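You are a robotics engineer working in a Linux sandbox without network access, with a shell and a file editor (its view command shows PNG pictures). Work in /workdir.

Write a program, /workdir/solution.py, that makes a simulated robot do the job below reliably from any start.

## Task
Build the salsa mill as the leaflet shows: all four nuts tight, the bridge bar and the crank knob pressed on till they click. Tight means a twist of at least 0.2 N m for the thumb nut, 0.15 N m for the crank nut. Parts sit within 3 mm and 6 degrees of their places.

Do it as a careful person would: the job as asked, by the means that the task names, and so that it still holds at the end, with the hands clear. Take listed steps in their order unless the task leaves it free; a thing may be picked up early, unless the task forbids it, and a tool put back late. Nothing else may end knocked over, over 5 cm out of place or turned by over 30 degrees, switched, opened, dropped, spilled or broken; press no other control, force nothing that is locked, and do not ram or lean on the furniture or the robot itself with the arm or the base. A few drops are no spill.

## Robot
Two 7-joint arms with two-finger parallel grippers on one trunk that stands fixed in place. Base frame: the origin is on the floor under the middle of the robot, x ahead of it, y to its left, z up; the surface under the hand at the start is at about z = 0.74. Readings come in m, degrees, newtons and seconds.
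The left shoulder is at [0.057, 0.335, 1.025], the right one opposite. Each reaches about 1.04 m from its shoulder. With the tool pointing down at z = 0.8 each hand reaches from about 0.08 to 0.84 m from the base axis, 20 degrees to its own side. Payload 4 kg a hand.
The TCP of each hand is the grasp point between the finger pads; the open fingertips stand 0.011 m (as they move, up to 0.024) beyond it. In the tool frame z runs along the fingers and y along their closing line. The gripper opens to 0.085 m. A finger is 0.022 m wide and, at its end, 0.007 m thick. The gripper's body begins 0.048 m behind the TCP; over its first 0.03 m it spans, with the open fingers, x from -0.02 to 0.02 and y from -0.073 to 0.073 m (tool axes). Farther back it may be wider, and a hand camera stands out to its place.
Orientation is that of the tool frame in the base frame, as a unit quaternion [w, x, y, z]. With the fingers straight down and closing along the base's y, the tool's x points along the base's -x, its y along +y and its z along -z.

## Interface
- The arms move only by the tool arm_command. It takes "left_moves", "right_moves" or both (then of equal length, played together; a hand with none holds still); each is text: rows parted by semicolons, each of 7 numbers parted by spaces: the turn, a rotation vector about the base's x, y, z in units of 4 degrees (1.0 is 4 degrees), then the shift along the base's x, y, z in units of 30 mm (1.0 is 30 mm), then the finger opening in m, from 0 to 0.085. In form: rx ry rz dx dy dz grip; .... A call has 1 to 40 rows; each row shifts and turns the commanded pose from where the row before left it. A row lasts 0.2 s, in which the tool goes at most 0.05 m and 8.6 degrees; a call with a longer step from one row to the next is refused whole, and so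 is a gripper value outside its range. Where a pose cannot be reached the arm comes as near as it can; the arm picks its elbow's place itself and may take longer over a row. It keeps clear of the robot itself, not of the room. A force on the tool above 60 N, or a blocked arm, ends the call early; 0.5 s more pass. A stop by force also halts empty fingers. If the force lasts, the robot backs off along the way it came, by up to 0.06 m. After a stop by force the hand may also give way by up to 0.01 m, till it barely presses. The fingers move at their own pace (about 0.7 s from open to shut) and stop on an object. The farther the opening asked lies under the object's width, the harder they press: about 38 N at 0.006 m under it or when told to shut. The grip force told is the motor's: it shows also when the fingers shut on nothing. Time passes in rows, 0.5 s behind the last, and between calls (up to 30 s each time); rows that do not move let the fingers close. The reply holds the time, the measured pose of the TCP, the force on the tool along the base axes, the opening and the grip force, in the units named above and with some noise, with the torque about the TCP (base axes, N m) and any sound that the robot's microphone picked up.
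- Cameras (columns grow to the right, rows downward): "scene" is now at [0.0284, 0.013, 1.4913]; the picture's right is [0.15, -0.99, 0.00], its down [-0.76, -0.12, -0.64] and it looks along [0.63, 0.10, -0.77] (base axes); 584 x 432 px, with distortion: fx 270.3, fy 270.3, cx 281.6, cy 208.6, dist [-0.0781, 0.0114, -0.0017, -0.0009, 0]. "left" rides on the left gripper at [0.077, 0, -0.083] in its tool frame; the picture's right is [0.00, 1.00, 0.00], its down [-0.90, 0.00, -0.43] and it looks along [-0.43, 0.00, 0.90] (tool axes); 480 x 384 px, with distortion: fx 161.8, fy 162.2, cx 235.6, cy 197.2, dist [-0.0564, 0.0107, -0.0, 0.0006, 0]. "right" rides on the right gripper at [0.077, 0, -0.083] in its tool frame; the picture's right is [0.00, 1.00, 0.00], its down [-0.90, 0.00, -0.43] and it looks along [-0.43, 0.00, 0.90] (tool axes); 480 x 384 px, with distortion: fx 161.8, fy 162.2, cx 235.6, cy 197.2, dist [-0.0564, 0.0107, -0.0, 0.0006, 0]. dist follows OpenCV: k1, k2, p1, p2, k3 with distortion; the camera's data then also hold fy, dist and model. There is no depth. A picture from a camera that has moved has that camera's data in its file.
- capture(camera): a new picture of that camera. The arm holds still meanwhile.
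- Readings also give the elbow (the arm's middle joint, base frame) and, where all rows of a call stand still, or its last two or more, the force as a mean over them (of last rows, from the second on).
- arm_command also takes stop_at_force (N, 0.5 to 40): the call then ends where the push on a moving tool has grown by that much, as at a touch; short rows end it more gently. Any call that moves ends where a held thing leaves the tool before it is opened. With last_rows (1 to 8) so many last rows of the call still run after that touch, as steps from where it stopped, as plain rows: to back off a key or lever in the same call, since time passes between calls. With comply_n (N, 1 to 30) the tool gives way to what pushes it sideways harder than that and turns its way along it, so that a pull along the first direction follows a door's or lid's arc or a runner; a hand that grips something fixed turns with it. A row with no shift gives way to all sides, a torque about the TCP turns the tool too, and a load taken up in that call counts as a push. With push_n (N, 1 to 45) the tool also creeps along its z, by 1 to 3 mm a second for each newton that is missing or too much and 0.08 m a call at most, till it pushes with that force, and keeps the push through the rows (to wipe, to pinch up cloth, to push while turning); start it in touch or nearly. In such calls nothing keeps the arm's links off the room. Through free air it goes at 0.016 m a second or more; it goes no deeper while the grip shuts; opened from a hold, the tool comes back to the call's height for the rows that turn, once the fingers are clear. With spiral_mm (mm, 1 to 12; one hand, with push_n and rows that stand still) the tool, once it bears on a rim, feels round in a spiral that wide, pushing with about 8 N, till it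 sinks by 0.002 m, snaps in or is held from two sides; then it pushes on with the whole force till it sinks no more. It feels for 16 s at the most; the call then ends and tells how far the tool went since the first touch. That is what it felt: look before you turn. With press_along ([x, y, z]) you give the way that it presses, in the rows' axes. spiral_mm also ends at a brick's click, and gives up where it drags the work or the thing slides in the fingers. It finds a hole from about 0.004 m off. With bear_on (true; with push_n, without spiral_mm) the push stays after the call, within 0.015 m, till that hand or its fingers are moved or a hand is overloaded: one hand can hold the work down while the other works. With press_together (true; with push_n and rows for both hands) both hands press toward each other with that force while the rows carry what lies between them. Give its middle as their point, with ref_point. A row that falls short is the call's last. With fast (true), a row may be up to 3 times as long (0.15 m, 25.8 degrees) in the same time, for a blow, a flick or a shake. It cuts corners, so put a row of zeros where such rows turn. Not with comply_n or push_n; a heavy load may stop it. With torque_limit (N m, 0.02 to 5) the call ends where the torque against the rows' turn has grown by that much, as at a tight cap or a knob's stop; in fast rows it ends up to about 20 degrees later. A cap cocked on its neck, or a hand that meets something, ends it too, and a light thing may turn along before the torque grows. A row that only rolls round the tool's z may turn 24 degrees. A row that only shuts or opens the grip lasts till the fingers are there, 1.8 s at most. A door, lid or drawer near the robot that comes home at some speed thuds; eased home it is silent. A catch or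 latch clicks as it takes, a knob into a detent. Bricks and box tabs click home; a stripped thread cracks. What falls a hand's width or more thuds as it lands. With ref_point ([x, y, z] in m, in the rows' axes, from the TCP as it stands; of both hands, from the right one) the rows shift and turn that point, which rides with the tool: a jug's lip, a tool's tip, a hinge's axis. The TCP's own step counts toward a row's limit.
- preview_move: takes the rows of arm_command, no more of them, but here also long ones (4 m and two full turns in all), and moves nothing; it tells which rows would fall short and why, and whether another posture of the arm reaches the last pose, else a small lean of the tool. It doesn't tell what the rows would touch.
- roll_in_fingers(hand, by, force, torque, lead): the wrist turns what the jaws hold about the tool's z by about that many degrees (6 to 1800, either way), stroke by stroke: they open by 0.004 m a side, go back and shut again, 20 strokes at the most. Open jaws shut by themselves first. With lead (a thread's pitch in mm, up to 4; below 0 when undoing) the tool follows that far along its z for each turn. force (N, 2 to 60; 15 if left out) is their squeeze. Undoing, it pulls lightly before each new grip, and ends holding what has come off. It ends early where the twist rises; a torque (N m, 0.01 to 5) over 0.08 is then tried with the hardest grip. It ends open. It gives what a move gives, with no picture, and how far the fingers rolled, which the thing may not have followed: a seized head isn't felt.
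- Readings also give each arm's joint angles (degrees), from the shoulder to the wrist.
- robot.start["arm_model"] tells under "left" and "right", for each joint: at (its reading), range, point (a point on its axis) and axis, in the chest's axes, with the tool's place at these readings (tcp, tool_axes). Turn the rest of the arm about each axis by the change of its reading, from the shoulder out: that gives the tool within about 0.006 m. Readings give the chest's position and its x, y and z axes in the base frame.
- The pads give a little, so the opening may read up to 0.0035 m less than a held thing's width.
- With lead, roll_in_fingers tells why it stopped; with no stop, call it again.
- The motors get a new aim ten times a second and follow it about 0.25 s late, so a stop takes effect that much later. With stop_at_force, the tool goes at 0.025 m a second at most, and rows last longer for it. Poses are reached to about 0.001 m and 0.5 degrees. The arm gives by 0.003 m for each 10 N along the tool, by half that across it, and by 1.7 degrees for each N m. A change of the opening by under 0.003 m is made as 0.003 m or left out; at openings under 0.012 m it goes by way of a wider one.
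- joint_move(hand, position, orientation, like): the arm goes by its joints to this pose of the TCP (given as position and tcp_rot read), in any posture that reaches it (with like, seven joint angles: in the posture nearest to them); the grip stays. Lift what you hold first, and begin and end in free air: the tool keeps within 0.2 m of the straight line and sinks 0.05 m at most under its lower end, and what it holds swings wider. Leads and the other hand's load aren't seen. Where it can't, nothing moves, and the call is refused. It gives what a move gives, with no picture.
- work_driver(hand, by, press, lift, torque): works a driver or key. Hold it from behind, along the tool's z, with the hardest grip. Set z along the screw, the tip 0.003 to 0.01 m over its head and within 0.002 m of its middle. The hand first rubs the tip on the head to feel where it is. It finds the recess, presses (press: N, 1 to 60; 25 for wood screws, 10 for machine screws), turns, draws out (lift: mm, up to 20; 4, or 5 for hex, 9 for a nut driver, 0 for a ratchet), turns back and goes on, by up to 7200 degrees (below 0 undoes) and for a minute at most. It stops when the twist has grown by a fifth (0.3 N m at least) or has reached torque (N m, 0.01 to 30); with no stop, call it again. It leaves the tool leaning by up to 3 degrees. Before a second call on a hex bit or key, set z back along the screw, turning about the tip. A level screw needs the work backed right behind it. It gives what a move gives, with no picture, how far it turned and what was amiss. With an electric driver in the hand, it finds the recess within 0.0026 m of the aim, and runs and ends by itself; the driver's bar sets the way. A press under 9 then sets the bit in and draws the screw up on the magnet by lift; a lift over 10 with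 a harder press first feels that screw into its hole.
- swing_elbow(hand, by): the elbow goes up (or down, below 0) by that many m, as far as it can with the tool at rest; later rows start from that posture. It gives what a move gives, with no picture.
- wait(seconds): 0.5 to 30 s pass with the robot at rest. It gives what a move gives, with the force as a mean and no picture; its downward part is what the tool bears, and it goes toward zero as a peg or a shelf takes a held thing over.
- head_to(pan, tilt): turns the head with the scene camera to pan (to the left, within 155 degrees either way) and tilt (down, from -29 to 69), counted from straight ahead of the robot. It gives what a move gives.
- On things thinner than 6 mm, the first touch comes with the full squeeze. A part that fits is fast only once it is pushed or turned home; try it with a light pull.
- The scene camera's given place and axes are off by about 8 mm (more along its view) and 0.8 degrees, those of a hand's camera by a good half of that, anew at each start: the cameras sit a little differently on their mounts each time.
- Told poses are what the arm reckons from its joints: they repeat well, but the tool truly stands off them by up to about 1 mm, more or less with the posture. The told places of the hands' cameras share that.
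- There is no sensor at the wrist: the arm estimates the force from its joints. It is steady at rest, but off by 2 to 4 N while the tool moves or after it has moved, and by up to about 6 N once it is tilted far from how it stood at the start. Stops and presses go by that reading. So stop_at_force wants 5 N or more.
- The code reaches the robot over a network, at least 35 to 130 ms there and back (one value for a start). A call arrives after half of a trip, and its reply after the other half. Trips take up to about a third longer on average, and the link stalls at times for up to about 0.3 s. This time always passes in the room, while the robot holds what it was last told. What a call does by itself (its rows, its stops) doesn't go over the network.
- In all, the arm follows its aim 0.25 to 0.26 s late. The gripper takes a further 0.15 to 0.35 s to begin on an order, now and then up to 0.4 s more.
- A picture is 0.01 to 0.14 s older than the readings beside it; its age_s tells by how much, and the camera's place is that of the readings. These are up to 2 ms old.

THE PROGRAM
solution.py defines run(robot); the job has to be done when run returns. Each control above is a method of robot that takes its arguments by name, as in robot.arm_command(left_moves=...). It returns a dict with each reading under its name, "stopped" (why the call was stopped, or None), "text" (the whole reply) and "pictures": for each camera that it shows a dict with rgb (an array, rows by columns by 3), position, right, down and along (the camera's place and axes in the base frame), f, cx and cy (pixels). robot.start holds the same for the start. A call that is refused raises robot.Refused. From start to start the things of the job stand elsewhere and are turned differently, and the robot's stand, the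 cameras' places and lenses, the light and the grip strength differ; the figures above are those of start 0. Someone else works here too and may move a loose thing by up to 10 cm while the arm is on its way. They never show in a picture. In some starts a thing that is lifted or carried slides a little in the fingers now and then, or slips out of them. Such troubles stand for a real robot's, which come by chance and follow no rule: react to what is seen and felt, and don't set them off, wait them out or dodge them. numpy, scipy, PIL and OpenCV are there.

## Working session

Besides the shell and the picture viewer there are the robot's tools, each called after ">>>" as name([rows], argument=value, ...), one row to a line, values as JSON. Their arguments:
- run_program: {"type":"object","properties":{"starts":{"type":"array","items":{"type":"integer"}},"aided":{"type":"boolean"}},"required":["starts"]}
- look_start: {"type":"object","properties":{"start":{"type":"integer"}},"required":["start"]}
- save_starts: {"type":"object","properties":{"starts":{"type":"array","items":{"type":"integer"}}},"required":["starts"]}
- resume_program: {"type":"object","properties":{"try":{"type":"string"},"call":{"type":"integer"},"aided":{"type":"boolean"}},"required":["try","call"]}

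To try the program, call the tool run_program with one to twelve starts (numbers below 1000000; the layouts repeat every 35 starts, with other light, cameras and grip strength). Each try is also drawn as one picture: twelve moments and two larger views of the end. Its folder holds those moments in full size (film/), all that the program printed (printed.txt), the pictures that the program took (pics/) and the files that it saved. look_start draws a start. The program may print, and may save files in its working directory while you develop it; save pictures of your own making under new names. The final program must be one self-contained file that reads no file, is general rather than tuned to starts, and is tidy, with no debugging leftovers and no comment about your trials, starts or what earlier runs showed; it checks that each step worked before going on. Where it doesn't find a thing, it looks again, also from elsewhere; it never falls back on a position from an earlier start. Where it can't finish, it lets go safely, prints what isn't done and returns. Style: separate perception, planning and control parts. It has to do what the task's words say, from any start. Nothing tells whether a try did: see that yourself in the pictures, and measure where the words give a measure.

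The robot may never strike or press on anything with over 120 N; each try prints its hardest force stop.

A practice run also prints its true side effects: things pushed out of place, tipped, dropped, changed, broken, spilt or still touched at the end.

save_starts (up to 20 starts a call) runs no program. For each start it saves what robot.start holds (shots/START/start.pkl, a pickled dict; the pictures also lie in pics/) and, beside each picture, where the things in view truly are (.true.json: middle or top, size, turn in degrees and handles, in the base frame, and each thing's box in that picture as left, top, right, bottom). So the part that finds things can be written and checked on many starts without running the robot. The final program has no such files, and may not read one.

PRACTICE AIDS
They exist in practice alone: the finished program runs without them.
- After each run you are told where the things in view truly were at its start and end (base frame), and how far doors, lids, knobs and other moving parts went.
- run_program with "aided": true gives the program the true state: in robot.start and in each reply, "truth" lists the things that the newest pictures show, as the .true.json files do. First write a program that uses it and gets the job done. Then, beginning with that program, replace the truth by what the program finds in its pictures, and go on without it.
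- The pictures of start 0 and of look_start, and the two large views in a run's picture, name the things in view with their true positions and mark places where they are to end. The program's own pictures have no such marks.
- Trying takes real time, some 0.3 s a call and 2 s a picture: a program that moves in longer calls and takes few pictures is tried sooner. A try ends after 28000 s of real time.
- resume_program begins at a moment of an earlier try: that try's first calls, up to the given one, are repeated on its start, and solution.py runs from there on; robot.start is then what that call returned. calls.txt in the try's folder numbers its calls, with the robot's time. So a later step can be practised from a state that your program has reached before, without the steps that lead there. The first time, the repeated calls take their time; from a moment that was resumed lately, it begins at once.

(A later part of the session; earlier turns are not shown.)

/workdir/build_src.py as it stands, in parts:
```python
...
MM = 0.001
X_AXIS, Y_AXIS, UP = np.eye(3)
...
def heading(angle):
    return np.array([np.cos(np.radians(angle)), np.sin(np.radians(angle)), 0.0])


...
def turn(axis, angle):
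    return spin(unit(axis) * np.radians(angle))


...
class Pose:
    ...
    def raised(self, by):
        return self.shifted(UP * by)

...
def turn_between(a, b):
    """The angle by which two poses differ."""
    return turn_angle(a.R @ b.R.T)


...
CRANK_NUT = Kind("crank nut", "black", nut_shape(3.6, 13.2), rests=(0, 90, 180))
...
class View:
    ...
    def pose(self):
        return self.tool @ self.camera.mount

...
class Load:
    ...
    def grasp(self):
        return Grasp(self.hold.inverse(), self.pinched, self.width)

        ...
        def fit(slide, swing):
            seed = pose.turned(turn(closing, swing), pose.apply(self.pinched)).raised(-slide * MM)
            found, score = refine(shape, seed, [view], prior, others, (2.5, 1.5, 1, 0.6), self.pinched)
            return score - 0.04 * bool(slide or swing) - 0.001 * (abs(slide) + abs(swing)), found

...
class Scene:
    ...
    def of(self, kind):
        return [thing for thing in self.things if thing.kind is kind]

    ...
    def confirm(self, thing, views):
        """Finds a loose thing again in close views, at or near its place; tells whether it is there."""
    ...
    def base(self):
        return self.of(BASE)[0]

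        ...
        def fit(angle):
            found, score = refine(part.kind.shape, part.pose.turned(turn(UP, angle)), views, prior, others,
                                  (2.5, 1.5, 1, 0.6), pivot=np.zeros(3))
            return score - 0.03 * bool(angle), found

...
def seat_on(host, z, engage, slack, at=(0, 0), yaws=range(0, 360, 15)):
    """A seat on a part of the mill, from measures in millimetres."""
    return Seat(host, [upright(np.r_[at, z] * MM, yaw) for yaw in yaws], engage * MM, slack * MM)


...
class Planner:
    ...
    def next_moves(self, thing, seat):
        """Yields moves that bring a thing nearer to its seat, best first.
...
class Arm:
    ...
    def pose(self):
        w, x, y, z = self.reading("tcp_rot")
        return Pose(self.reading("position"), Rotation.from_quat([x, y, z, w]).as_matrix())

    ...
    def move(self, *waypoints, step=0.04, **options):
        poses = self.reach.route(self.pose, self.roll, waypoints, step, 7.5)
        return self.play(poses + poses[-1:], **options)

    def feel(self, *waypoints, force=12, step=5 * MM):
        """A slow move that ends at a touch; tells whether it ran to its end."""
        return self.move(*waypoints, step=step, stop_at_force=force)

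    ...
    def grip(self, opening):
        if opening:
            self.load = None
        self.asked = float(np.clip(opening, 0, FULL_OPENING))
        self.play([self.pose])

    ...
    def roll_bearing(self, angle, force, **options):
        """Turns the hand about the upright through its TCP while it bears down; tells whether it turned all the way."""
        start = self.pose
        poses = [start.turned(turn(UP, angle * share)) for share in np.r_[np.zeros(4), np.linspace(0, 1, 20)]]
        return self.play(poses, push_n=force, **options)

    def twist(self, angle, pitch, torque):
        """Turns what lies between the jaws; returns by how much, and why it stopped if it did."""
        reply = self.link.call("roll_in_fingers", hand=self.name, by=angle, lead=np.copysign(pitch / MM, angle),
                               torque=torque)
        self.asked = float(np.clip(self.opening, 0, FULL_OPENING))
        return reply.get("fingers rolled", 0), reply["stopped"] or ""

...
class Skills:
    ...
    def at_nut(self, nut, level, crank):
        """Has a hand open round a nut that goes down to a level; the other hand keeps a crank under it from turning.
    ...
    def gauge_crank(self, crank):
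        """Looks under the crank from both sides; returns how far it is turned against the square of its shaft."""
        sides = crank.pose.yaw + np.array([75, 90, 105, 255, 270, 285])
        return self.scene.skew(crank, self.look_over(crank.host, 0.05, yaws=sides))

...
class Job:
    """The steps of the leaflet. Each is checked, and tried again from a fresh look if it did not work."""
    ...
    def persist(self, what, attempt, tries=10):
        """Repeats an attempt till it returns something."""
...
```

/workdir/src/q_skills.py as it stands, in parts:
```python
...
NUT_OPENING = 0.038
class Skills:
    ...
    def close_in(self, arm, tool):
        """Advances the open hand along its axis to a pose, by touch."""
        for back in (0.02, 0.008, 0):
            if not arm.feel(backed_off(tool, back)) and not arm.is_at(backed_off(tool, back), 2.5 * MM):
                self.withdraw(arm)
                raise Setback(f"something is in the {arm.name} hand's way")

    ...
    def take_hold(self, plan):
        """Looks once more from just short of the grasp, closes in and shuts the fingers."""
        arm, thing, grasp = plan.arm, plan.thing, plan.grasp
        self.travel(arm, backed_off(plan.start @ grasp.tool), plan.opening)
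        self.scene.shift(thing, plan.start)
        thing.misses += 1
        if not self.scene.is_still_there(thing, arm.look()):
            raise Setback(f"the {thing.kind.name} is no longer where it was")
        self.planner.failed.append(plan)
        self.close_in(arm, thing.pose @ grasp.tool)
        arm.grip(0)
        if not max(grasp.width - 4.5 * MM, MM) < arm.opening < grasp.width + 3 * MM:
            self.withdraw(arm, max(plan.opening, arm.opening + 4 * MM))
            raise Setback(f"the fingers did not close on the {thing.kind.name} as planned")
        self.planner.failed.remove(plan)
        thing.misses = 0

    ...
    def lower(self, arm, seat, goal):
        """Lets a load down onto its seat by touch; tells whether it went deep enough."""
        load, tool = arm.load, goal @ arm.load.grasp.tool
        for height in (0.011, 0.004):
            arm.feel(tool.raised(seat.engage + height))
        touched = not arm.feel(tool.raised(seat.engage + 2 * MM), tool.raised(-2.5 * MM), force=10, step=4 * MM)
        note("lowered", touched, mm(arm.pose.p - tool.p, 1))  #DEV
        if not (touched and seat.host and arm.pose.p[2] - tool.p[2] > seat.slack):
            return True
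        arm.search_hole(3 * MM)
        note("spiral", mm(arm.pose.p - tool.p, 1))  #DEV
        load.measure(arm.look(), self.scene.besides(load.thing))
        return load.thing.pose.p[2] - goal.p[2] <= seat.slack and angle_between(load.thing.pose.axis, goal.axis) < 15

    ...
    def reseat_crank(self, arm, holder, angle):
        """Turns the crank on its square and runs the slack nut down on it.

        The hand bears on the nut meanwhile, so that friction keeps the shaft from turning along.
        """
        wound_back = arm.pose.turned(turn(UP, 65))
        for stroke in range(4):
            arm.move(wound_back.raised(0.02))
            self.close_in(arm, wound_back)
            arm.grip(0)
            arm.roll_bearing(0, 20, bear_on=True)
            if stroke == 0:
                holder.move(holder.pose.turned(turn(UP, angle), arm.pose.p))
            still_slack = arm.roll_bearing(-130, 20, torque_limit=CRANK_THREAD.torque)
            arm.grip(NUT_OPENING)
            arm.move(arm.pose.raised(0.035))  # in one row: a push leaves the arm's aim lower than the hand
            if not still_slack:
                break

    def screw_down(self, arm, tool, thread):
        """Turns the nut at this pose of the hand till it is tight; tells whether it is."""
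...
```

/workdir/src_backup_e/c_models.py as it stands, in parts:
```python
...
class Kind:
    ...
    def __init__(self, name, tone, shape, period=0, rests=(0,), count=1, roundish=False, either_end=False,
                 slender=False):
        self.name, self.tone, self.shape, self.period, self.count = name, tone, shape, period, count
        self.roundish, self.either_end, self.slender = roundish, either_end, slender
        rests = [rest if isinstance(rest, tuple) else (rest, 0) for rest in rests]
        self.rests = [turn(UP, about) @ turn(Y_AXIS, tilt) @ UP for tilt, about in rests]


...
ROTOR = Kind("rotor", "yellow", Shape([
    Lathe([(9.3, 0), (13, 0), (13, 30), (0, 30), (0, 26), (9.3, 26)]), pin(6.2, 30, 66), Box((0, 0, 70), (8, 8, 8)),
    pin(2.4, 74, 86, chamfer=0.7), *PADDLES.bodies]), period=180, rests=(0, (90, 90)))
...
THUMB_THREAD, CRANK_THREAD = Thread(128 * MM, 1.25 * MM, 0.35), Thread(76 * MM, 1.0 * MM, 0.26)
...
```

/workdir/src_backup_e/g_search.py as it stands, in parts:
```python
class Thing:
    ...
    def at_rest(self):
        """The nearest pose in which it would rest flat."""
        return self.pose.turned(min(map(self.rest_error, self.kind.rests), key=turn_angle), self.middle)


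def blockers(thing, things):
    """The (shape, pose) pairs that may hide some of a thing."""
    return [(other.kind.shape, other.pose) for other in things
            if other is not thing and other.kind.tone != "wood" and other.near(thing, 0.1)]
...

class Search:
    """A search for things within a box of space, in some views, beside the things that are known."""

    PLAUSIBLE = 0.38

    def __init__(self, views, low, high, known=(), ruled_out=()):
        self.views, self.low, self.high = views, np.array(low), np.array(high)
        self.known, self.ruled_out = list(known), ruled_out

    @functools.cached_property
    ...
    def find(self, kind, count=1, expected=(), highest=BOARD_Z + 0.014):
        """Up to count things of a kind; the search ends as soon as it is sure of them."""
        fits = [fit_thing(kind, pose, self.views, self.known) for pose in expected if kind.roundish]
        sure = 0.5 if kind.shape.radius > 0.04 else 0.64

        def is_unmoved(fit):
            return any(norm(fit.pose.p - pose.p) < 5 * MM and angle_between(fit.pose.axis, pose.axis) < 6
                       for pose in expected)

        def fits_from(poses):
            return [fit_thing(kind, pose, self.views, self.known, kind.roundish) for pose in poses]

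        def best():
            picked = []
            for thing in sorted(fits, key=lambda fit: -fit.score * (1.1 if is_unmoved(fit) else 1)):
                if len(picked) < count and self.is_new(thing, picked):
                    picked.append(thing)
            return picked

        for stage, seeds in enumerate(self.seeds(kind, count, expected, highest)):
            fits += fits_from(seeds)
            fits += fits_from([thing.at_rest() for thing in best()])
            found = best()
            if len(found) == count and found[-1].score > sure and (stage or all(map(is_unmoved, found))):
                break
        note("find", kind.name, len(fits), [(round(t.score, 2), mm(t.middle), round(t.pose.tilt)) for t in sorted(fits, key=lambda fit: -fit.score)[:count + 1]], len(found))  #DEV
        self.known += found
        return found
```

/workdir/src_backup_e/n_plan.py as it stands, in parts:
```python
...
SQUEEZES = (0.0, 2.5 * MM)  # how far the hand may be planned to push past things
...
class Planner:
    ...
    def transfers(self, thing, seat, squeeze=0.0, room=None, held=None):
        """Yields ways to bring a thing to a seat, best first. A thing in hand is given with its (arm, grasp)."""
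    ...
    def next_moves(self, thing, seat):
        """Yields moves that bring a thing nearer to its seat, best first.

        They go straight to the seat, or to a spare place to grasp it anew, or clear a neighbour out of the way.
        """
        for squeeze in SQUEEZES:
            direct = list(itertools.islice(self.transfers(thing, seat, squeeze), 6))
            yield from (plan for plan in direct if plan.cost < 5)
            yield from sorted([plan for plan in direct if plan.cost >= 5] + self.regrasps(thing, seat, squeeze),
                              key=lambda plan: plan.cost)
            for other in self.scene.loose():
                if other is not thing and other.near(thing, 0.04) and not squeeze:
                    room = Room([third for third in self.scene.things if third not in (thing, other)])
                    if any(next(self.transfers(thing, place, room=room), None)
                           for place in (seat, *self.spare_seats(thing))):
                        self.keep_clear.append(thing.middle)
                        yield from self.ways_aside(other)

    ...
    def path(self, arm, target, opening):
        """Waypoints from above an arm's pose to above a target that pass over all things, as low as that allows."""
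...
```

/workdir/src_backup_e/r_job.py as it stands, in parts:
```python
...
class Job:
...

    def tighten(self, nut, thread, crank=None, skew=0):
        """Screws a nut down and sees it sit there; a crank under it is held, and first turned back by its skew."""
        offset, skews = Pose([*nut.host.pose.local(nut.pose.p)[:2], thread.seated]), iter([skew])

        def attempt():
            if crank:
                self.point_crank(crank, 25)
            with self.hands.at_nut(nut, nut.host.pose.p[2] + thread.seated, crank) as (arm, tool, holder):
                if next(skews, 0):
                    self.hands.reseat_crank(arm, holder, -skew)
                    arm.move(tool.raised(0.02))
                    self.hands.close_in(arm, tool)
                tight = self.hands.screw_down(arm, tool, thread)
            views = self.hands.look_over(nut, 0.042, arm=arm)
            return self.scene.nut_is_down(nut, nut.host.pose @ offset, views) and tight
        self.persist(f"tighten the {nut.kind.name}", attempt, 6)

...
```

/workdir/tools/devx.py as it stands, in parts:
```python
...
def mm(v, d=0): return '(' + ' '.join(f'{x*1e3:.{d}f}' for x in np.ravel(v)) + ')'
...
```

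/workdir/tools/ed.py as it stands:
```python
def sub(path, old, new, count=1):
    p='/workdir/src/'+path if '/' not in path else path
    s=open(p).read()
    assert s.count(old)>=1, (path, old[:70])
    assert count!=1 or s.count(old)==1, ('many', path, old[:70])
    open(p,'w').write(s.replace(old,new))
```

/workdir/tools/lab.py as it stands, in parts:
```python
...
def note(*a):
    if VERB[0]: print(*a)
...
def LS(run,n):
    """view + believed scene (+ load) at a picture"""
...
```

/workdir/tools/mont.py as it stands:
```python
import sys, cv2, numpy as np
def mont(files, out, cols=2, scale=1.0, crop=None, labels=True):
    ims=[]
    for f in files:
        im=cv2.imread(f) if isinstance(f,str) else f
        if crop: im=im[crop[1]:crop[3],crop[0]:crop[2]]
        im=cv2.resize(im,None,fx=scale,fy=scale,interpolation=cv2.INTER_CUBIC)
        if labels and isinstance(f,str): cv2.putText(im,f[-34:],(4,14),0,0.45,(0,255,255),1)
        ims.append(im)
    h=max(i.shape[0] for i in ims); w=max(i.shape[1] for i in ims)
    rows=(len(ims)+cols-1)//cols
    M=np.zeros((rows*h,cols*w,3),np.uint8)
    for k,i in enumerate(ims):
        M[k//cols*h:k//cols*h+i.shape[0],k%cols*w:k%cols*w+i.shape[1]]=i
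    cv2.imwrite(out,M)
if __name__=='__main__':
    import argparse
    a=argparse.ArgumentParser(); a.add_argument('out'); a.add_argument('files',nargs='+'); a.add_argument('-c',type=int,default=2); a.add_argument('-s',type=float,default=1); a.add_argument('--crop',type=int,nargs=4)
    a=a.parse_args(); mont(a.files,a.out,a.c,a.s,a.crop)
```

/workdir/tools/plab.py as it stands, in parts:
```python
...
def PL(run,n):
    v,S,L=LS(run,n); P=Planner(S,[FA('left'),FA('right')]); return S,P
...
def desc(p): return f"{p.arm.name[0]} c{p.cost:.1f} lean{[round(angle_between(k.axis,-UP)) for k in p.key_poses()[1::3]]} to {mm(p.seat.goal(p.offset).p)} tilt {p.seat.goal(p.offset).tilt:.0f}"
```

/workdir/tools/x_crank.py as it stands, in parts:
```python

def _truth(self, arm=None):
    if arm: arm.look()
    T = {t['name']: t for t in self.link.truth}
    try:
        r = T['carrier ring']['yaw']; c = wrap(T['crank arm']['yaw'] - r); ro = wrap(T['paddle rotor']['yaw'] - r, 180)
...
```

```bash
cd /workdir; for s in 42 59 39; do echo "--- $s"; awk '/inspected crank nut/{f=1} f' runs/025_start$s/trace.txt | grep -E "roll1|X |torq=|\] nut |heard" | sed 's/ q=\[[^]]*\]//; s/p=([0-9. -]* \([0-9.]*\))/z=\1/; s/the commanded pose is now the measured one//; s/stopped: the twist at the wrist//; s/the torque grew by the amount asked//' | cut -c1-170 | tail -32; done; grep -h "heard" runs/025_start*/trace.txt | grep -o "heard[^']*" | sort | uniq -c
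```

```text
--- 42
#759 t=2046 l roll1 by=720 lead=1.0 torq=0.26 z=959.9 F=[-1.6, -1.5, -0.2] Tz=0.09 w=40.7 ['fingers rolled: 720.0', 'strokes: 6']
#761 t=2097 l roll1 by=720 lead=1.0 torq=0.26 z=960.1 F=[-1.1, 1.0, 0.0] Tz=0.06 w=40.3 ['fingers rolled: 720.0', 'strokes: 5']
#763 t=2154 l roll1 by=720 lead=1.0 torq=0.26 z=959.3 F=[-0.8, 0.5, -0.4] Tz=0.04 w=41.4 ['fingers rolled: 720.0', 'strokes: 5']
#765 t=2173 l roll1 by=720 lead=1.0 torq=0.26 z=962.5 F=[-1.2, -0.6, 0.3] Tz=0.13 w=41.4 ['fingers rolled: 22.0', 'strokes: 2', ' rose to the torque asked for']
== #776 [3960/144] nut 0.74 (0.1 0.7 -1.2)
== #782 [3972/146] X gauge 5.2 c-5 r-10 rel5 n138
#795 t=2254 l roll1 by=-250 lead=-1.0 torq=1 z=960.3 F=[-1.0, -1.0, -0.9] Tz=-0.02 w=41.0 ['fingers rolled: -250.0', 'strokes: 3']
== #806 [4230/149] X gauge -6.0 c0 r5 rel-5 n14
#828 t=2319 l arm_24 push=20 torq=0.26 z=960.2 F=[-6.3, 0.5, 21.2] Tz=0.04 w=27.4 
#837 t=2344 l arm_24 push=20 torq=0.26 z=959.4 F=[-2.1, 0.6, 0.7] Tz=0.12 w=27.0 ['stopped in row 21 (left hand): ; ']
== #841 [4513/150] X reseat 6.0 c0 r3 rel-3 n14 -> c4 r2 rel2 n151
#846 t=2366 l roll1 by=720 lead=1.0 torq=0.26 z=961.1 F=[-0.3, -0.5, -1.4] Tz=-0.01 w=41.0 ['fingers rolled: 12.0', 'strokes: 2', ' rose to the torque asked for']
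== #857 [4701/152] nut 0.74 (-0.5 -1.0 -1.0)
== #863 [4711/154] X gauge 9.0 c2 r-8 rel10 n150
#876 t=2454 l roll1 by=-250 lead=-1.0 torq=1 z=960.8 F=[-1.5, 0.6, -1.2] Tz=0.1 w=41.4 ['fingers rolled: -250.0', 'strokes: 3']
== #887 [4883/157] X gauge -5.3 c2 r7 rel-5 n24
#909 t=2529 l arm_24 push=20 torq=0.26 z=960.7 F=[-3.5, 2.3, 22.1] Tz=0.24 w=28.1 
#918 t=2552 l arm_24 push=20 torq=0.26 z=960.1 F=[-3.1, 0.3, -0.3] Tz=0.11 w=28.1 ['stopped in row 23 (left hand): ; ']
== #922 [5166/158] X reseat 5.3 c2 r7 rel-5 n24 -> c6 r3 rel3 n152
#927 t=2574 l roll1 by=720 lead=1.0 torq=0.26 z=961.5 F=[-0.8, -0.1, -0.4] Tz=0.08 w=41.0 ['fingers rolled: 12.0', 'strokes: 2', ' rose to the torque asked for']
== #938 [5346/160] nut 0.72 (-0.1 0.7 -1.1)
== #944 [5356/162] X gauge 8.0 c4 r-4 rel8 n150
#957 t=2664 l roll1 by=-250 lead=-1.0 torq=1 z=960.9 F=[-0.8, 0.0, 1.3] Tz=0.17 w=41.4 ['fingers rolled: -250.0', 'strokes: 3']
== #968 [5513/164] X gauge -4.9 c6 r11 rel-5 n24
#990 t=2737 l arm_24 push=20 torq=0.26 z=960.4 F=[-3.4, 2.6, 19.7] Tz=0.16 w=27.4 
#999 t=2761 l arm_24 push=20 torq=0.26 z=959.6 F=[-3.4, 1.1, 0.7] Tz=0.11 w=27.0 ['stopped in row 24 (left hand): ; ']
== #1003 [5730/165] X reseat 4.9 c6 r11 rel-5 n24 -> c9 r13 rel-4 n145
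#1008 t=2791 l roll1 by=720 lead=1.0 torq=0.26 z=962.5 F=[-0.3, 0.3, 0.2] Tz=0.08 w=41.0 ['fingers rolled: 128.0', 'strokes: 3', ' rose to the torque asked for']
#1010 t=2806 l roll1 by=720 lead=1.0 torq=0.26 z=961.0 F=[-0.9, 0.7, 0.1] Tz=0.16 w=41.4 ['fingers rolled: 2.0', 'strokes: 2', ' rose to the torque asked for']
== #1021 [5972/167] nut 0.7 (0.5 0.7 -1.4)
== #1027 [5982/169] X gauge -0.2 c6 r7 rel-1 n3
#1075 t=2941 l arm_2  z=996.9 F=[0.6, -1.9, 28.0] Tz=0.04 w=0.0 ['heard: snap']
--- 59
#804 t=2140 r roll1 by=720 lead=1.0 torq=0.26 z=959.6 F=[-1.2, -0.6, -2.3] Tz=0.02 w=40.3 ['fingers rolled: 720.0', 'strokes: 5']
#806 t=2205 r roll1 by=720 lead=1.0 torq=0.26 z=960.7 F=[-0.1, -1.6, -1.2] Tz=-0.13 w=41.7 ['fingers rolled: 720.0', 'strokes: 6']
#808 t=2268 r roll1 by=720 lead=1.0 torq=0.26 z=961.2 F=[0.6, -1.0, -0.9] Tz=-0.05 w=41.2 ['fingers rolled: 720.0', 'strokes: 6']
#810 t=2284 r roll1 by=720 lead=1.0 torq=0.26 z=961.7 F=[0.4, -0.5, -2.6] Tz=-0.16 w=41.2 ['fingers rolled: 41.0', 'strokes: 2', ' rose to the torque asked for']
== #821 [4321/166] nut 0.74 (0.2 0.2 -1.1)
== #828 [4338/168] X gauge 4.8 c-7 r-12 rel5 n96
#842 t=2383 r roll1 by=-250 lead=-1.0 torq=1 z=961.5 F=[0.6, -1.2, -2.6] Tz=-0.04 w=41.2 ['fingers rolled: -250.0', 'strokes: 3']
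== #853 [4530/170] X gauge -5.5 c-5 r1 rel-6 n-28
#876 t=2459 r arm_24 push=20 torq=0.26 z=960.6 F=[-5.6, -3.9, 19.3] Tz=-0.2 w=27.2 
#885 t=2482 r arm_24 push=20 torq=0.26 z=958.4 F=[0.1, -2.1, -0.2] Tz=-0.22 w=27.2 ['stopped in row 20 (right hand): ; ']
== #889 [4746/171] X reseat 5.5 c-4 r1 rel-5 n-28 -> c1 r-1 rel2 n112
#894 t=2510 r roll1 by=720 lead=1.0 torq=0.26 z=962.1 F=[-0.4, -1.9, -1.2] Tz=-0.13 w=41.7 ['fingers rolled: 99.0', 'strokes: 3', ' rose to the torque asked for']
#896 t=2526 r roll1 by=720 lead=1.0 torq=0.26 z=963.1 F=[-1.3, -2.0, -1.5] Tz=-0.11 w=41.2 ['fingers rolled: 2.0', 'strokes: 2', ' rose to the torque asked for']
== #907 [5015/173] nut 0.69 (-1.8 1.0 -1.5)
== #914 [5029/176] X gauge 4.7 c-1 r-6 rel5 n15
#957 t=2654 l arm_2  z=997.1 F=[-4.4, 0.0, 21.4] Tz=0.1 w=0.0 ['heard: snap']
--- 39
#775 t=2202 l roll1 by=-250 lead=-1.0 torq=1 z=961.5 F=[0.5, -2.8, 0.0] Tz=0.03 w=41.6 ['fingers rolled: -250.0', 'strokes: 3']
== #786 [4071/177] X gauge -4.4 c-9 r-4 rel-5 n-109
#808 t=2274 l arm_24 push=20 torq=0.26 z=961.9 F=[-2.0, -1.4, 19.7] Tz=0.16 w=27.9 
#817 t=2297 l arm_24 push=20 torq=0.26 z=961.6 F=[-0.4, -4.2, 1.4] Tz=-0.02 w=27.3 ['stopped in row 22 (left hand): ; ']
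== #821 [4408/178] X reseat 4.4 c-8 r-3 rel-5 n-108 -> c-6 r-4 rel-2 n17
#826 t=2319 l roll1 by=720 lead=1.0 torq=0.26 z=962.3 F=[0.7, -3.2, 1.1] Tz=-0.08 w=41.1 ['fingers rolled: 11.0', 'strokes: 2', ' rose to the torque asked for']
== #837 [4592/180] nut 0.78 (0.2 -0.1 -0.6)
== #843 [4602/182] X gauge 8.7 c-7 r-15 rel8 n17
#856 t=2405 l roll1 by=-250 lead=-1.0 torq=1 z=961.3 F=[-0.2, -2.6, 2.5] Tz=0.16 w=41.6 ['fingers rolled: -250.0', 'strokes: 3']
== #867 [4761/184] X gauge -4.6 c-5 r0 rel-5 n-108
#889 t=2476 l arm_24 push=20 torq=0.26 z=961.1 F=[-3.9, -2.8, 19.6] Tz=0.22 w=27.9 
#898 t=2499 l arm_24 push=20 torq=0.26 z=960.8 F=[-2.9, -4.3, 2.5] Tz=0.01 w=27.9 ['stopped in row 23 (left hand): ; ']
== #902 [5027/185] X reseat 4.6 c-3 r2 rel-5 n-109 -> c-1 r1 rel-2 n18
#907 t=2520 l roll1 by=720 lead=1.0 torq=0.26 z=961.6 F=[0.2, -4.8, 2.4] Tz=0.05 w=41.1 ['fingers rolled: 11.0', 'strokes: 2', ' rose to the torque asked for']
== #918 [5210/187] nut 0.79 (0.5 -0.5 -1.0)
== #924 [5221/190] X gauge 7.7 c-2 r-10 rel8 n17
#937 t=2609 l roll1 by=-250 lead=-1.0 torq=1 z=962.1 F=[0.0, -3.2, 0.5] Tz=0.12 w=41.6 ['fingers rolled: -250.0', 'strokes: 3']
== #948 [5407/192] X gauge -5.2 c0 r5 rel-5 n-109
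#970 t=2681 l arm_24 push=20 torq=0.26 z=960.6 F=[-1.5, -1.8, 20.3] Tz=-0.02 w=27.3 
#979 t=2704 l arm_24 push=20 torq=0.26 z=961.2 F=[-1.0, -4.0, 0.9] Tz=0.05 w=27.9 ['stopped in row 23 (left hand): ; ']
== #983 [5659/193] X reseat 5.2 c0 r5 rel-5 n-107 -> c4 r6 rel-2 n21
#988 t=2725 l roll1 by=720 lead=1.0 torq=0.26 z=961.6 F=[-1.3, -3.6, 1.8] Tz=0.02 w=41.6 ['fingers rolled: 11.0', 'strokes: 2', ' rose to the torque asked for']
== #999 [5817/195] nut 0.78 (0.6 -0.3 -0.9)
== #1005 [5826/197] X gauge 7.8 c2 r-6 rel8 n17
#1018 t=2812 l roll1 by=-250 lead=-1.0 torq=1 z=961.7 F=[-0.3, -4.0, 1.0] Tz=-0.02 w=41.6 ['fingers rolled: -250.0', 'strokes: 3']
== #1029 [5981/200] X gauge -5.1 c5 r10 rel-5 n-109
#1051 t=2885 l arm_24 push=20 torq=0.26 z=960.2 F=[-1.1, -2.7, 2.3] Tz=0.22 w=27.3 ['stopped in row 22 (left hand): ; ']
== #1055 [6135/201] X reseat 5.1 c6 r11 rel-5 n-109 -> c10 r11 rel-1 n142
#1060 t=2911 l roll1 by=720 lead=1.0 torq=0.26 z=961.0 F=[-1.6, -2.9, 1.7] Tz=0.14 w=41.6 ['fingers rolled: 124.0', 'strokes: 3', ' rose to the torque asked for']
#1062 t=2926 l roll1 by=720 lead=1.0 torq=0.26 z=961.7 F=[-2.4, -2.7, 0.7] Tz=0.16 w=41.1 ['fingers rolled: 2.0', 'strokes: 2', ' rose to the torque asked for']
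== #1073 [6395/203] nut 0.8 (-0.5 0.4 -1.1)
#1146 t=3090 l arm_2  z=995.7 F=[0.2, -3.0, 29.5] Tz=0.05 w=0.0 ['heard: snap']
     23 heard: snap
```

```bash
cd /workdir; cat > /tmp/e.py <<'E'
import sys; sys.path.insert(0,'tools')
from ed import sub
sub('g_search.py','''            if len(found) == count and found[-1].score > sure and (stage or all(map(is_unmoved, found))):
                break
''','''            if len(found) == count and found[-1].score > sure and (stage or all(map(is_unmoved, found))):
                break
        else:
            fits += fits_from([pose for thing in found if kind.is_small for pose in tipped(thing)])
            found = best()
''')
sub('g_search.py','''class Search:
''','''def tipped(thing):
    """Poses at a thing's place in which it leans to one side or another."""
    return [thing.at_rest().turned(turn(heading(about), angle), thing.middle)
            for angle, about in itertools.product((25, 45), range(0, 360, 45))]


class Search:
''')
sub('c_models.py','''        self.roundish, self.either_end, self.slender = roundish, either_end, slender
''','''        self.roundish, self.either_end, self.slender = roundish, either_end, slender
        self.is_small = shape.radius < 0.03
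''')
sub('n_plan.py','''        They go straight to the seat, or to a spare place to grasp it anew, or clear a neighbour out of the way.
        """
        for squeeze in SQUEEZES:
            direct = list(itertools.islice(self.transfers(thing, seat, squeeze), 6))
''','''        They go straight to the seat, or to a spare place to grasp it anew, or clear a neighbour out of the way.
        A small thing that leans on something may end up cocked in the fingers, so it is better set down flat first.
        """
        leans = thing.kind.is_small and turn_between(thing.pose, thing.at_rest()) > 8 and thing not in self.put_aside
        for squeeze in SQUEEZES:
            direct = list(itertools.islice(self.transfers(thing, seat, squeeze), 6))
            for plan in direct:
                plan.cost += 12 * leans
''')
sub('q_skills.py','''        if not max(grasp.width - 4.5 * MM, MM) < arm.opening < grasp.width + 3 * MM:
''','''        if not max(grasp.width - 4.5 * MM, MM) < arm.opening < grasp.width + (2.2 if plan.seat.host else 4) * MM:
''')
sub('q_skills.py','''        touched = not arm.feel(tool.raised(seat.engage + 2 * MM), tool.raised(-2.5 * MM), force=10, step=4 * MM)
        note("lowered", touched, mm(arm.pose.p - tool.p, 1))  #DEV
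        if not (touched and seat.host and arm.pose.p[2] - tool.p[2] > seat.slack):
            return True
''','''        arm.feel(tool.raised(seat.engage + 2 * MM), tool.raised(-2.5 * MM), force=10, step=4 * MM)
        note("lowered", mm(arm.pose.p - tool.p, 1))  #DEV
        if not seat.host or arm.pose.p[2] - tool.p[2] <= seat.slack:
            return True
''')
sub('q_skills.py','''        """Turns the crank on its square and runs the slack nut down on it.

        The hand bears on the nut meanwhile, so that friction keeps the shaft from turning along.
        """
        wound_back = arm.pose.turned(turn(UP, 65))
        for stroke in range(4):
            arm.move(wound_back.raised(0.02))
            self.close_in(arm, wound_back)
            arm.grip(0)
            arm.roll_bearing(0, 20, bear_on=True)
            if stroke == 0:
                holder.move(holder.pose.turned(turn(UP, angle), arm.pose.p))
            still_slack = arm.roll_bearing(-130, 20, torque_limit=CRANK_THREAD.torque)
            arm.grip(NUT_OPENING)
            arm.move(arm.pose.raised(0.035))  # in one row: a push leaves the arm's aim lower than the hand
            if not still_slack:
                break
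''','''        """Turns the crank on its square and tightens the slack nut on it; tells whether that is tight.

        The hand bears on the nut meanwhile, so that friction keeps the shaft from turning along.
        """
        wound_back, stops = arm.pose.turned(turn(UP, 65)), 0
        for stroke in range(8):
            arm.move(wound_back.raised(0.02))
            self.close_in(arm, wound_back)
            arm.grip(0)
            arm.roll_bearing(0, 28, bear_on=True)
            if stroke == 0:
                holder.move(holder.pose.turned(turn(UP, angle), arm.pose.p))
            stops = 0 if arm.roll_bearing(-130, 28, torque_limit=CRANK_THREAD.torque) else stops + 1
            turned = turn_between(arm.pose, wound_back)
            note("stroke", round(turned), stops)  #DEV
            arm.grip(NUT_OPENING)
            arm.move(arm.pose.raised(0.04))  # in one row: a push leaves the arm's aim lower than the hand
            if stops > 1 and turned < 25:
                return True
        return False
''')
sub('r_job.py','''    def tighten(self, nut, thread, crank=None, skew=0):
''','''    def tighten(self, nut, thread, crank=None, skew=None):
''')
sub('r_job.py','''                if next(skews, 0):
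                    self.hands.reseat_crank(arm, holder, -skew)
                    arm.move(tool.raised(0.02))
                    self.hands.close_in(arm, tool)
                tight = self.hands.screw_down(arm, tool, thread)
''','''                if next(skews, None) is None:
                    tight = self.hands.screw_down(arm, tool, thread)
                else:
                    tight = self.hands.reseat_crank(arm, holder, -skew)
''')
E
python3 /tmp/e.py; cat tools/x_inject.py; cat tools/mk.sh; grep -n "lowered" tools/sm.py
```

```text
_fc = Job.fasten_crank
def _fc2(self, crank, nut):
    b = [t for t in self.link.robot.start['truth'] if t['name'] == 'mill base']
    if b and abs(b[0]['centre'][0] - 0.544) + abs(b[0]['centre'][1] - 0.101) < 0.003:
        y0 = crank.pose.yaw
        for _ in range(6):
            self.hands.swing_crank(crank, y0 + 70); self.hands.look_over(crank)
        note('X inject', round(wrap(crank.pose.yaw - y0)), _truth(self.hands))
        self.hands.park(self.hands.arms[0]); self.hands.park(self.hands.arms[1])
        self.scene.shift(crank.host, crank.host.pose.turned(turn(UP, wrap(y0 - crank.pose.yaw))))
        self.scene.shift(self.scene.base, self.scene.base.pose.turned(turn(UP, 12)).shifted(np.array([0.01, -0.03, 0])))
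    _fc(self, crank, nut)
Job.fasten_crank = _fc2
#!/bin/bash
# mk.sh          -> final build;   mk.sh dev [extras] -> with tracing
cd /workdir
if [ "$1" == dev ]; then shift; cat src/*.py tools/devx.py "$@" > solution.py; else cat src/*.py | grep -v '#DEV$' > solution.py; fi
python3 -m py_compile solution.py && echo built
```

```bash
cd /workdir; export OMP_NUM_THREADS=1; cat > tools/x_stair.py <<'E'

def _fc3(self, crank, nut):
    def slacken():
        with self.hands.at_nut(nut, nut.pose.p[2], crank) as (arm, tool, _):
            out = []
            for t in (0.12, 0.17, 0.23, 0.30, 0.40, 0.55):
                rolled, why = arm.twist(-50, CRANK_THREAD.pitch, t); out.append((t, rolled))
                arm.feel(tool)
                if abs(rolled) > 45: break
            note('X stair', out)
            return arm.twist(-200, CRANK_THREAD.pitch, 1)
    def skew():
        return self.persist("see how the crank sits", lambda: self.hands.gauge_crank(crank), 3)
    self.tighten(nut, CRANK_THREAD, crank)
    for i in range(5):
        if abs(skew()) < 4.8 and i > 1:
            break
        self.persist("slacken the crank nut", slacken, 4)
        self.tighten(nut, CRANK_THREAD, crank, skew())
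Job.fasten_crank = _fc3
E
cat > /tmp/a.py <<'E'
import sys; sys.path.insert(0,'/workdir/tools')
from lab import *
import time
for ns in ([656,659],[672,675]):
    V=[LS('025_start81',n)[0] for n in ns]; v,S,L=LS('025_start81',ns[-1])
    t=S.of(CRANK_NUT)[0]; t0=time.time(); print(S.confirm(t,V), t.pose.tilt, time.time()-t0)
E
python3 /tmp/a.py; grep -ln "Planner(" tools/*.py /tmp/*.py | head; ls runs/025_start81 shots | head -20
```

```text
find crank nut 43 [(0.49, '(502 -359 751)', 40), (0.49, '(502 -359 751)', 40)] 1
True 14.118310223173276 2.543074607849121
find crank nut 43 [(0.47, '(502 -359 751)', 39), (0.42, '(501 -358 746)', 12)] 1
True 39.39141407154543 2.466856002807617
tools/pl.py
tools/plab.py
runs/025_start81:
calls.txt
film
film.png
pics
printed.txt
solution.py
trace.txt
v

shots:
0
1
10
11
12
13
14
15
16
```

```bash
cd /workdir; export OMP_NUM_THREADS=1; cat > /tmp/e.py <<'E'
import sys; sys.path.insert(0,'tools')
from ed import sub
sub('c_models.py','''        return self.pose.turned(min(map(self.rest_error, self.kind.rests), key=turn_angle), self.middle)
''','''        return self.pose.turned(min(map(self.rest_error, self.kind.rests), key=turn_angle), self.middle)

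    @property
    def leans(self):
        return turn_between(self.pose, self.at_rest()) > 8
''')
sub('g_search.py','''(1.1 if is_unmoved(fit) else 1)''','''(1.1 if is_unmoved(fit) and not fit.leans else 1)''')
sub('n_plan.py','''        leans = thing.kind.is_small and turn_between(thing.pose, thing.at_rest()) > 8 and thing not in self.put_aside
''','''        risky = thing.kind.is_small and thing.leans and thing not in self.put_aside
''')
sub('n_plan.py','12 * leans','12 * risky')
E
python3 /tmp/e.py; cat tools/plab.py | head -40
```

```text
import sys; sys.path.insert(0,'/workdir/tools')
from lab import *
_st=pickle.load(open(sorted(glob.glob('/workdir/shots/*/start.pkl'))[0],'rb'))
class FA:
    def __init__(s,name):
        s.name,s.side,s.load,s.roll,s.opening=name,1 if name=='left' else -1,None,0,0.085
        s.reach=Reach(_st['arm_model'][name],Pose(_st['chest position'],np.array(_st['chest axes']).T))
    body=Arm.body
def PL(run,n):
    v,S,L=LS(run,n); P=Planner(S,[FA('left'),FA('right')]); return S,P
def topmap(S,extra=(),size=900):
    R=Room(S.things); h=np.clip((R.tops-0.735)/0.1,0,1)**0.5
    im=cv2.applyColorMap((h*255).astype(np.uint8),cv2.COLORMAP_VIRIDIS)
    im=cv2.resize(im,None,fx=3,fy=3,interpolation=cv2.INTER_NEAREST)
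    px=lambda p:(int((p[1]+1)/0.005*3),int(p[0]/0.005*3))
    cv2.rectangle(im,px(S.low),px(S.high),(255,255,255),1)
    for p,r in extra: cv2.circle(im,px(p),int(r/0.005*3),(0,0,255),1)
    return np.ascontiguousarray(im[100:640,130:1130][::-1,::-1])
def desc(p): return f"{p.arm.name[0]} c{p.cost:.1f} lean{[round(angle_between(k.axis,-UP)) for k in p.key_poses()[1::3]]} to {mm(p.seat.goal(p.offset).p)} tilt {p.seat.goal(p.offset).tilt:.0f}"Traceback (most recent call last):
  File "/tmp/e.py", line 3, in <module>
    sub('c_models.py','''        return self.pose.turned(min(map(self.rest_error, self.kind.rests), key=turn_angle), self.middle)
    ~~~^^^^^^^^^^^^^^^^^^^^^^^^^^^^^^^^^^^^^^^^^^^^^^^^^^^^^^^^^^^^^^^^^^^^^^^^^^^^^^^^^^^^^^^^^^^^^^^^^^^^^^^^^^^^^^^^^^^^^^^^^^
    ''','''        return self.pose.turned(min(map(self.rest_error, self.kind.rests), key=turn_angle), self.middle)
    ^^^^^^^^^^^^^^^^^^^^^^^^^^^^^^^^^^^^^^^^^^^^^^^^^^^^^^^^^^^^^^^^^^^^^^^^^^^^^^^^^^^^^^^^^^^^^^^^^^^^^^^^^^^^^^^
    ...<3 lines>...
            return turn_between(self.pose, self.at_rest()) > 8
            ^^^^^^^^^^^^^^^^^^^^^^^^^^^^^^^^^^^^^^^^^^^^^^^^^^
    ''')
    ^^^^
  File "/workdir/tools/ed.py", line 4, in sub
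    assert s.count(old)>=1, (path, old[:70])
           ^^^^^^^^^^^^^^^
AssertionError: ('c_models.py', '        return self.pose.turned(min(map(self.rest_error, self.kind.res')
```

```bash
cd /workdir; export OMP_NUM_THREADS=1; grep -n "class Thing" src/*.py; sed -i "s/sub('c_models.py'/sub('g_search.py'/" /tmp/e.py; python3 /tmp/e.py; cat > /tmp/a.py <<'E'
import sys; sys.path.insert(0,'/workdir/tools')
from plab import *
import time
V=[LS('025_start81',n)[0] for n in (656,659)]; S,P=PL('025_start81',659)
t=S.of(CRANK_NUT)[0]; print(S.confirm(t,V), t.pose.tilt)
P.keep_clear=[S.base.pose.p]
t0=time.time()
for p in itertools.islice(P.next_moves(t,seat_on(S.of(ROTOR)[0],82,5,3.5)),5): print(desc(p), mm(p.opening), round(time.time()-t0,1))
E
python3 /tmp/a.py
```

```text
src/g_search.py:3:class Thing:
find crank nut 43 [(0.49, '(502 -359 751)', 40), (0.49, '(502 -359 751)', 40)] 1
True 40.22523669330661
r c5.9 lean[20, 30] to (522 -127 752) tilt 0 (40) 6.9
r c5.9 lean[20, 30] to (428 -93 752) tilt 0 (40) 6.9
r c6.0 lean[20, 30] to (462 -208 752) tilt 0 (40) 6.9
r c14.8 lean[20, 30] to (547 102 937) tilt 0 (40) 6.9
r c14.9 lean[20, 30] to (547 102 937) tilt 0 (40) 6.9
```

```bash
cd /workdir; grep -E "^== " runs/025_start39/trace.txt | grep -vE "  mill|  part" | awk '/#67[0-9]|#68[0-9]|#69[0-9]|#70[0-9]|#71[0-9]|#10[89][0-9]|#11[0-4][0-9]/' | cut -c1-190; grep -n "left the tool\|heard" runs/025_start39/trace.txt runs/025_start42/trace.txt | cut -c1-250
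```

```text
== #675 [2835/159] sits crank 0.69 (-0.9 0.4 1.2) 4.5 [(0.7, '(-1 0 1)'), (0.69, '(-1 0 2)'), (0.46, '(2 -1 13)')]
== #675 [2835/159] inspected crank (509 119 922) off (-0.9 0.4 1.2) 4.5 0.45
== #683 [2849/161] find crank nut 18 [(0.3, '(445 -330 753)', 59), (0.26, '(452 -330 753)', 59)] 0
== #683 [2849/161] SETBACK the crank nut is not where it was
== #693 [2865/163] find crank nut 18 [((0.6), '(372 -217 760)', 0), ((0.59), '(372 -217 760)', 0)] 1
== #700 [2874/164] find crank nut 2 [((0.74), '(372 -216 759)', 0), ((0.74), '(372 -216 759)', 0)] 1
== #700 [2874/164] inspected crank nut (372 -216 751) off (-138.2 -335.2 -185.6) 0.0 103.58
== #700 [2875/165] plan crank nut right seat 1.4 lean [0, 0] open (40)
== #704 [2879/165] still there crank nut 0.83 (-0.2 -0.4 0.4) 0.7
== #711 [2888/165] in hand crank nut 0.81 6 (0.0 -0.4 0.2) [-0.2  2.6  0. ]
== #714 [2896/166] in hand crank nut 0.74 6 (-0.0 -0.0 0.0) [0.5 0.3 0. ]
== #717 [2904/166] lowered False (0.0 -0.5 -0.4)
== #1081 [6407/203] find knob 2 [(0.75, '(434 -202 765)', 84), (0.75, '(434 -202 765)', 84)] 1
== #1081 [6407/203] inspected knob (440 -222 762) off (-66.9 -279.9 -166.8) 83.6 82.22
== #1081 [6409/206] plan knob right seat 2.5 lean [39, 45] open (42)
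== #1085 [6415/206] still there knob 0.67 (-0.3 0.2 -0.3) 0.5
== #1090 [6421/206] SETBACK the knob slipped out of the fingers
== #1100 [6432/207] find knob 7 [(0.82, '(433 -202 765)', 84), (0.81, '(433 -202 765)', 84)] 1
== #1107 [6439/207] find knob 2 [(0.79, '(433 -202 765)', 84), (0.79, '(433 -202 765)', 84)] 1
== #1107 [6439/207] inspected knob (440 -223 762) off (-67.2 -280.0 -166.8) 83.6 82.27
== #1107 [6442/210] plan knob right seat 2.5 lean [39, 45] open (42)
== #1111 [6446/210] still there knob 0.73 (-0.3 0.1 0.2) 0.7
== #1118 [6454/210] in hand knob 0.79 24 (0.4 0.1 0.4) [-0.   1.1 -0.2]
== #1121 [6460/211] in hand knob 0.77 24 (0.0 -0.2 0.2) [ 0.1  0.3 -0. ]
== #1124 [6471/211] lowered False (1.6 -1.0 1.6)
== #1133 [6489/213] sits knob 0.6 (0.0 -1.6 1.1) 0.8 [(0.6, '(-0 -1 1)'), (0.41, '(3 1 10)'), (0.36, '(4 4 20)')]
== #1133 [6489/213] inspected knob (508 56 931) off (0.0 -1.6 1.1) 0.8 0.46
runs/025_start39/trace.txt:830:#639 t=1736 l arm_2  p=(505.3 88.5 939.2) F=[-4.9, -1.1, 20.4] Tz=0.25 w=0.0 q=[28, 32, 0, 84, 0, 64, 1] ['heard: snap']
runs/025_start39/trace.txt:1387:#1090 t=2989 r arm_10 stop=20 p=(426.1 -176.9 810.7) F=[-0.6, 0.3, 1.3] Tz=-0.02 w=0.0 q=[71, 50, 37, 105, 9, 49, 59] ['stopped in row 7 (right hand): the held thing left the tool; the commanded pose is now the measure
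runs/025_start39/trace.txt:1458:#1146 t=3090 l arm_2  p=(511.6 53.2 995.7) F=[0.2, -3.0, 29.5] Tz=0.05 w=0.0 q=[28, 32, -7, 72, 4, 75, -4] ['heard: snap']
runs/025_start42/trace.txt:538:#416 t=1128 l arm_24  p=(618.4 247.0 829.0) F=[-0.8, 0.5, 0.1] Tz=0.15 w=0.0 q=[22, 48, 25, 78, -22, 59, -65] ['stopped in row 13 (left hand): the held thing left the tool; the commanded pose is now the measured one']
runs/025_start42/trace.txt:873:#676 t=1819 l arm_2  p=(559.5 50.8 939.4) F=[-7.5, 4.8, 23.3] Tz=0.14 w=0.0 q=[29, 40, 0, 68, 0, 72, 1] ['heard: snap']
runs/025_start42/trace.txt:1174:#916 t=2542 l arm_1  p=(571.2 78.8 961.0) F=[-2.1, 0.3, 1.7] Tz=0.17 w=28.1 q=[30, 39, 7, 67, -5, 74, -57] ['stopped in row 1 (right hand): the held thing left the tool; the commanded pose is now the measured one']
runs/025_start42/trace.txt:1372:#1075 t=2941 l arm_2  p=(556.0 14.7 996.9) F=[0.6, -1.9, 28.0] Tz=0.04 w=0.0 q=[27, 40, -11, 58, 7, 81, -6] ['heard: snap']
```

```bash
cd /workdir; cp -r src src_backup_f; tools/mk.sh dev tools/x_crank.py tools/x_stair.py tools/x_inject.py
```

```text
built
```

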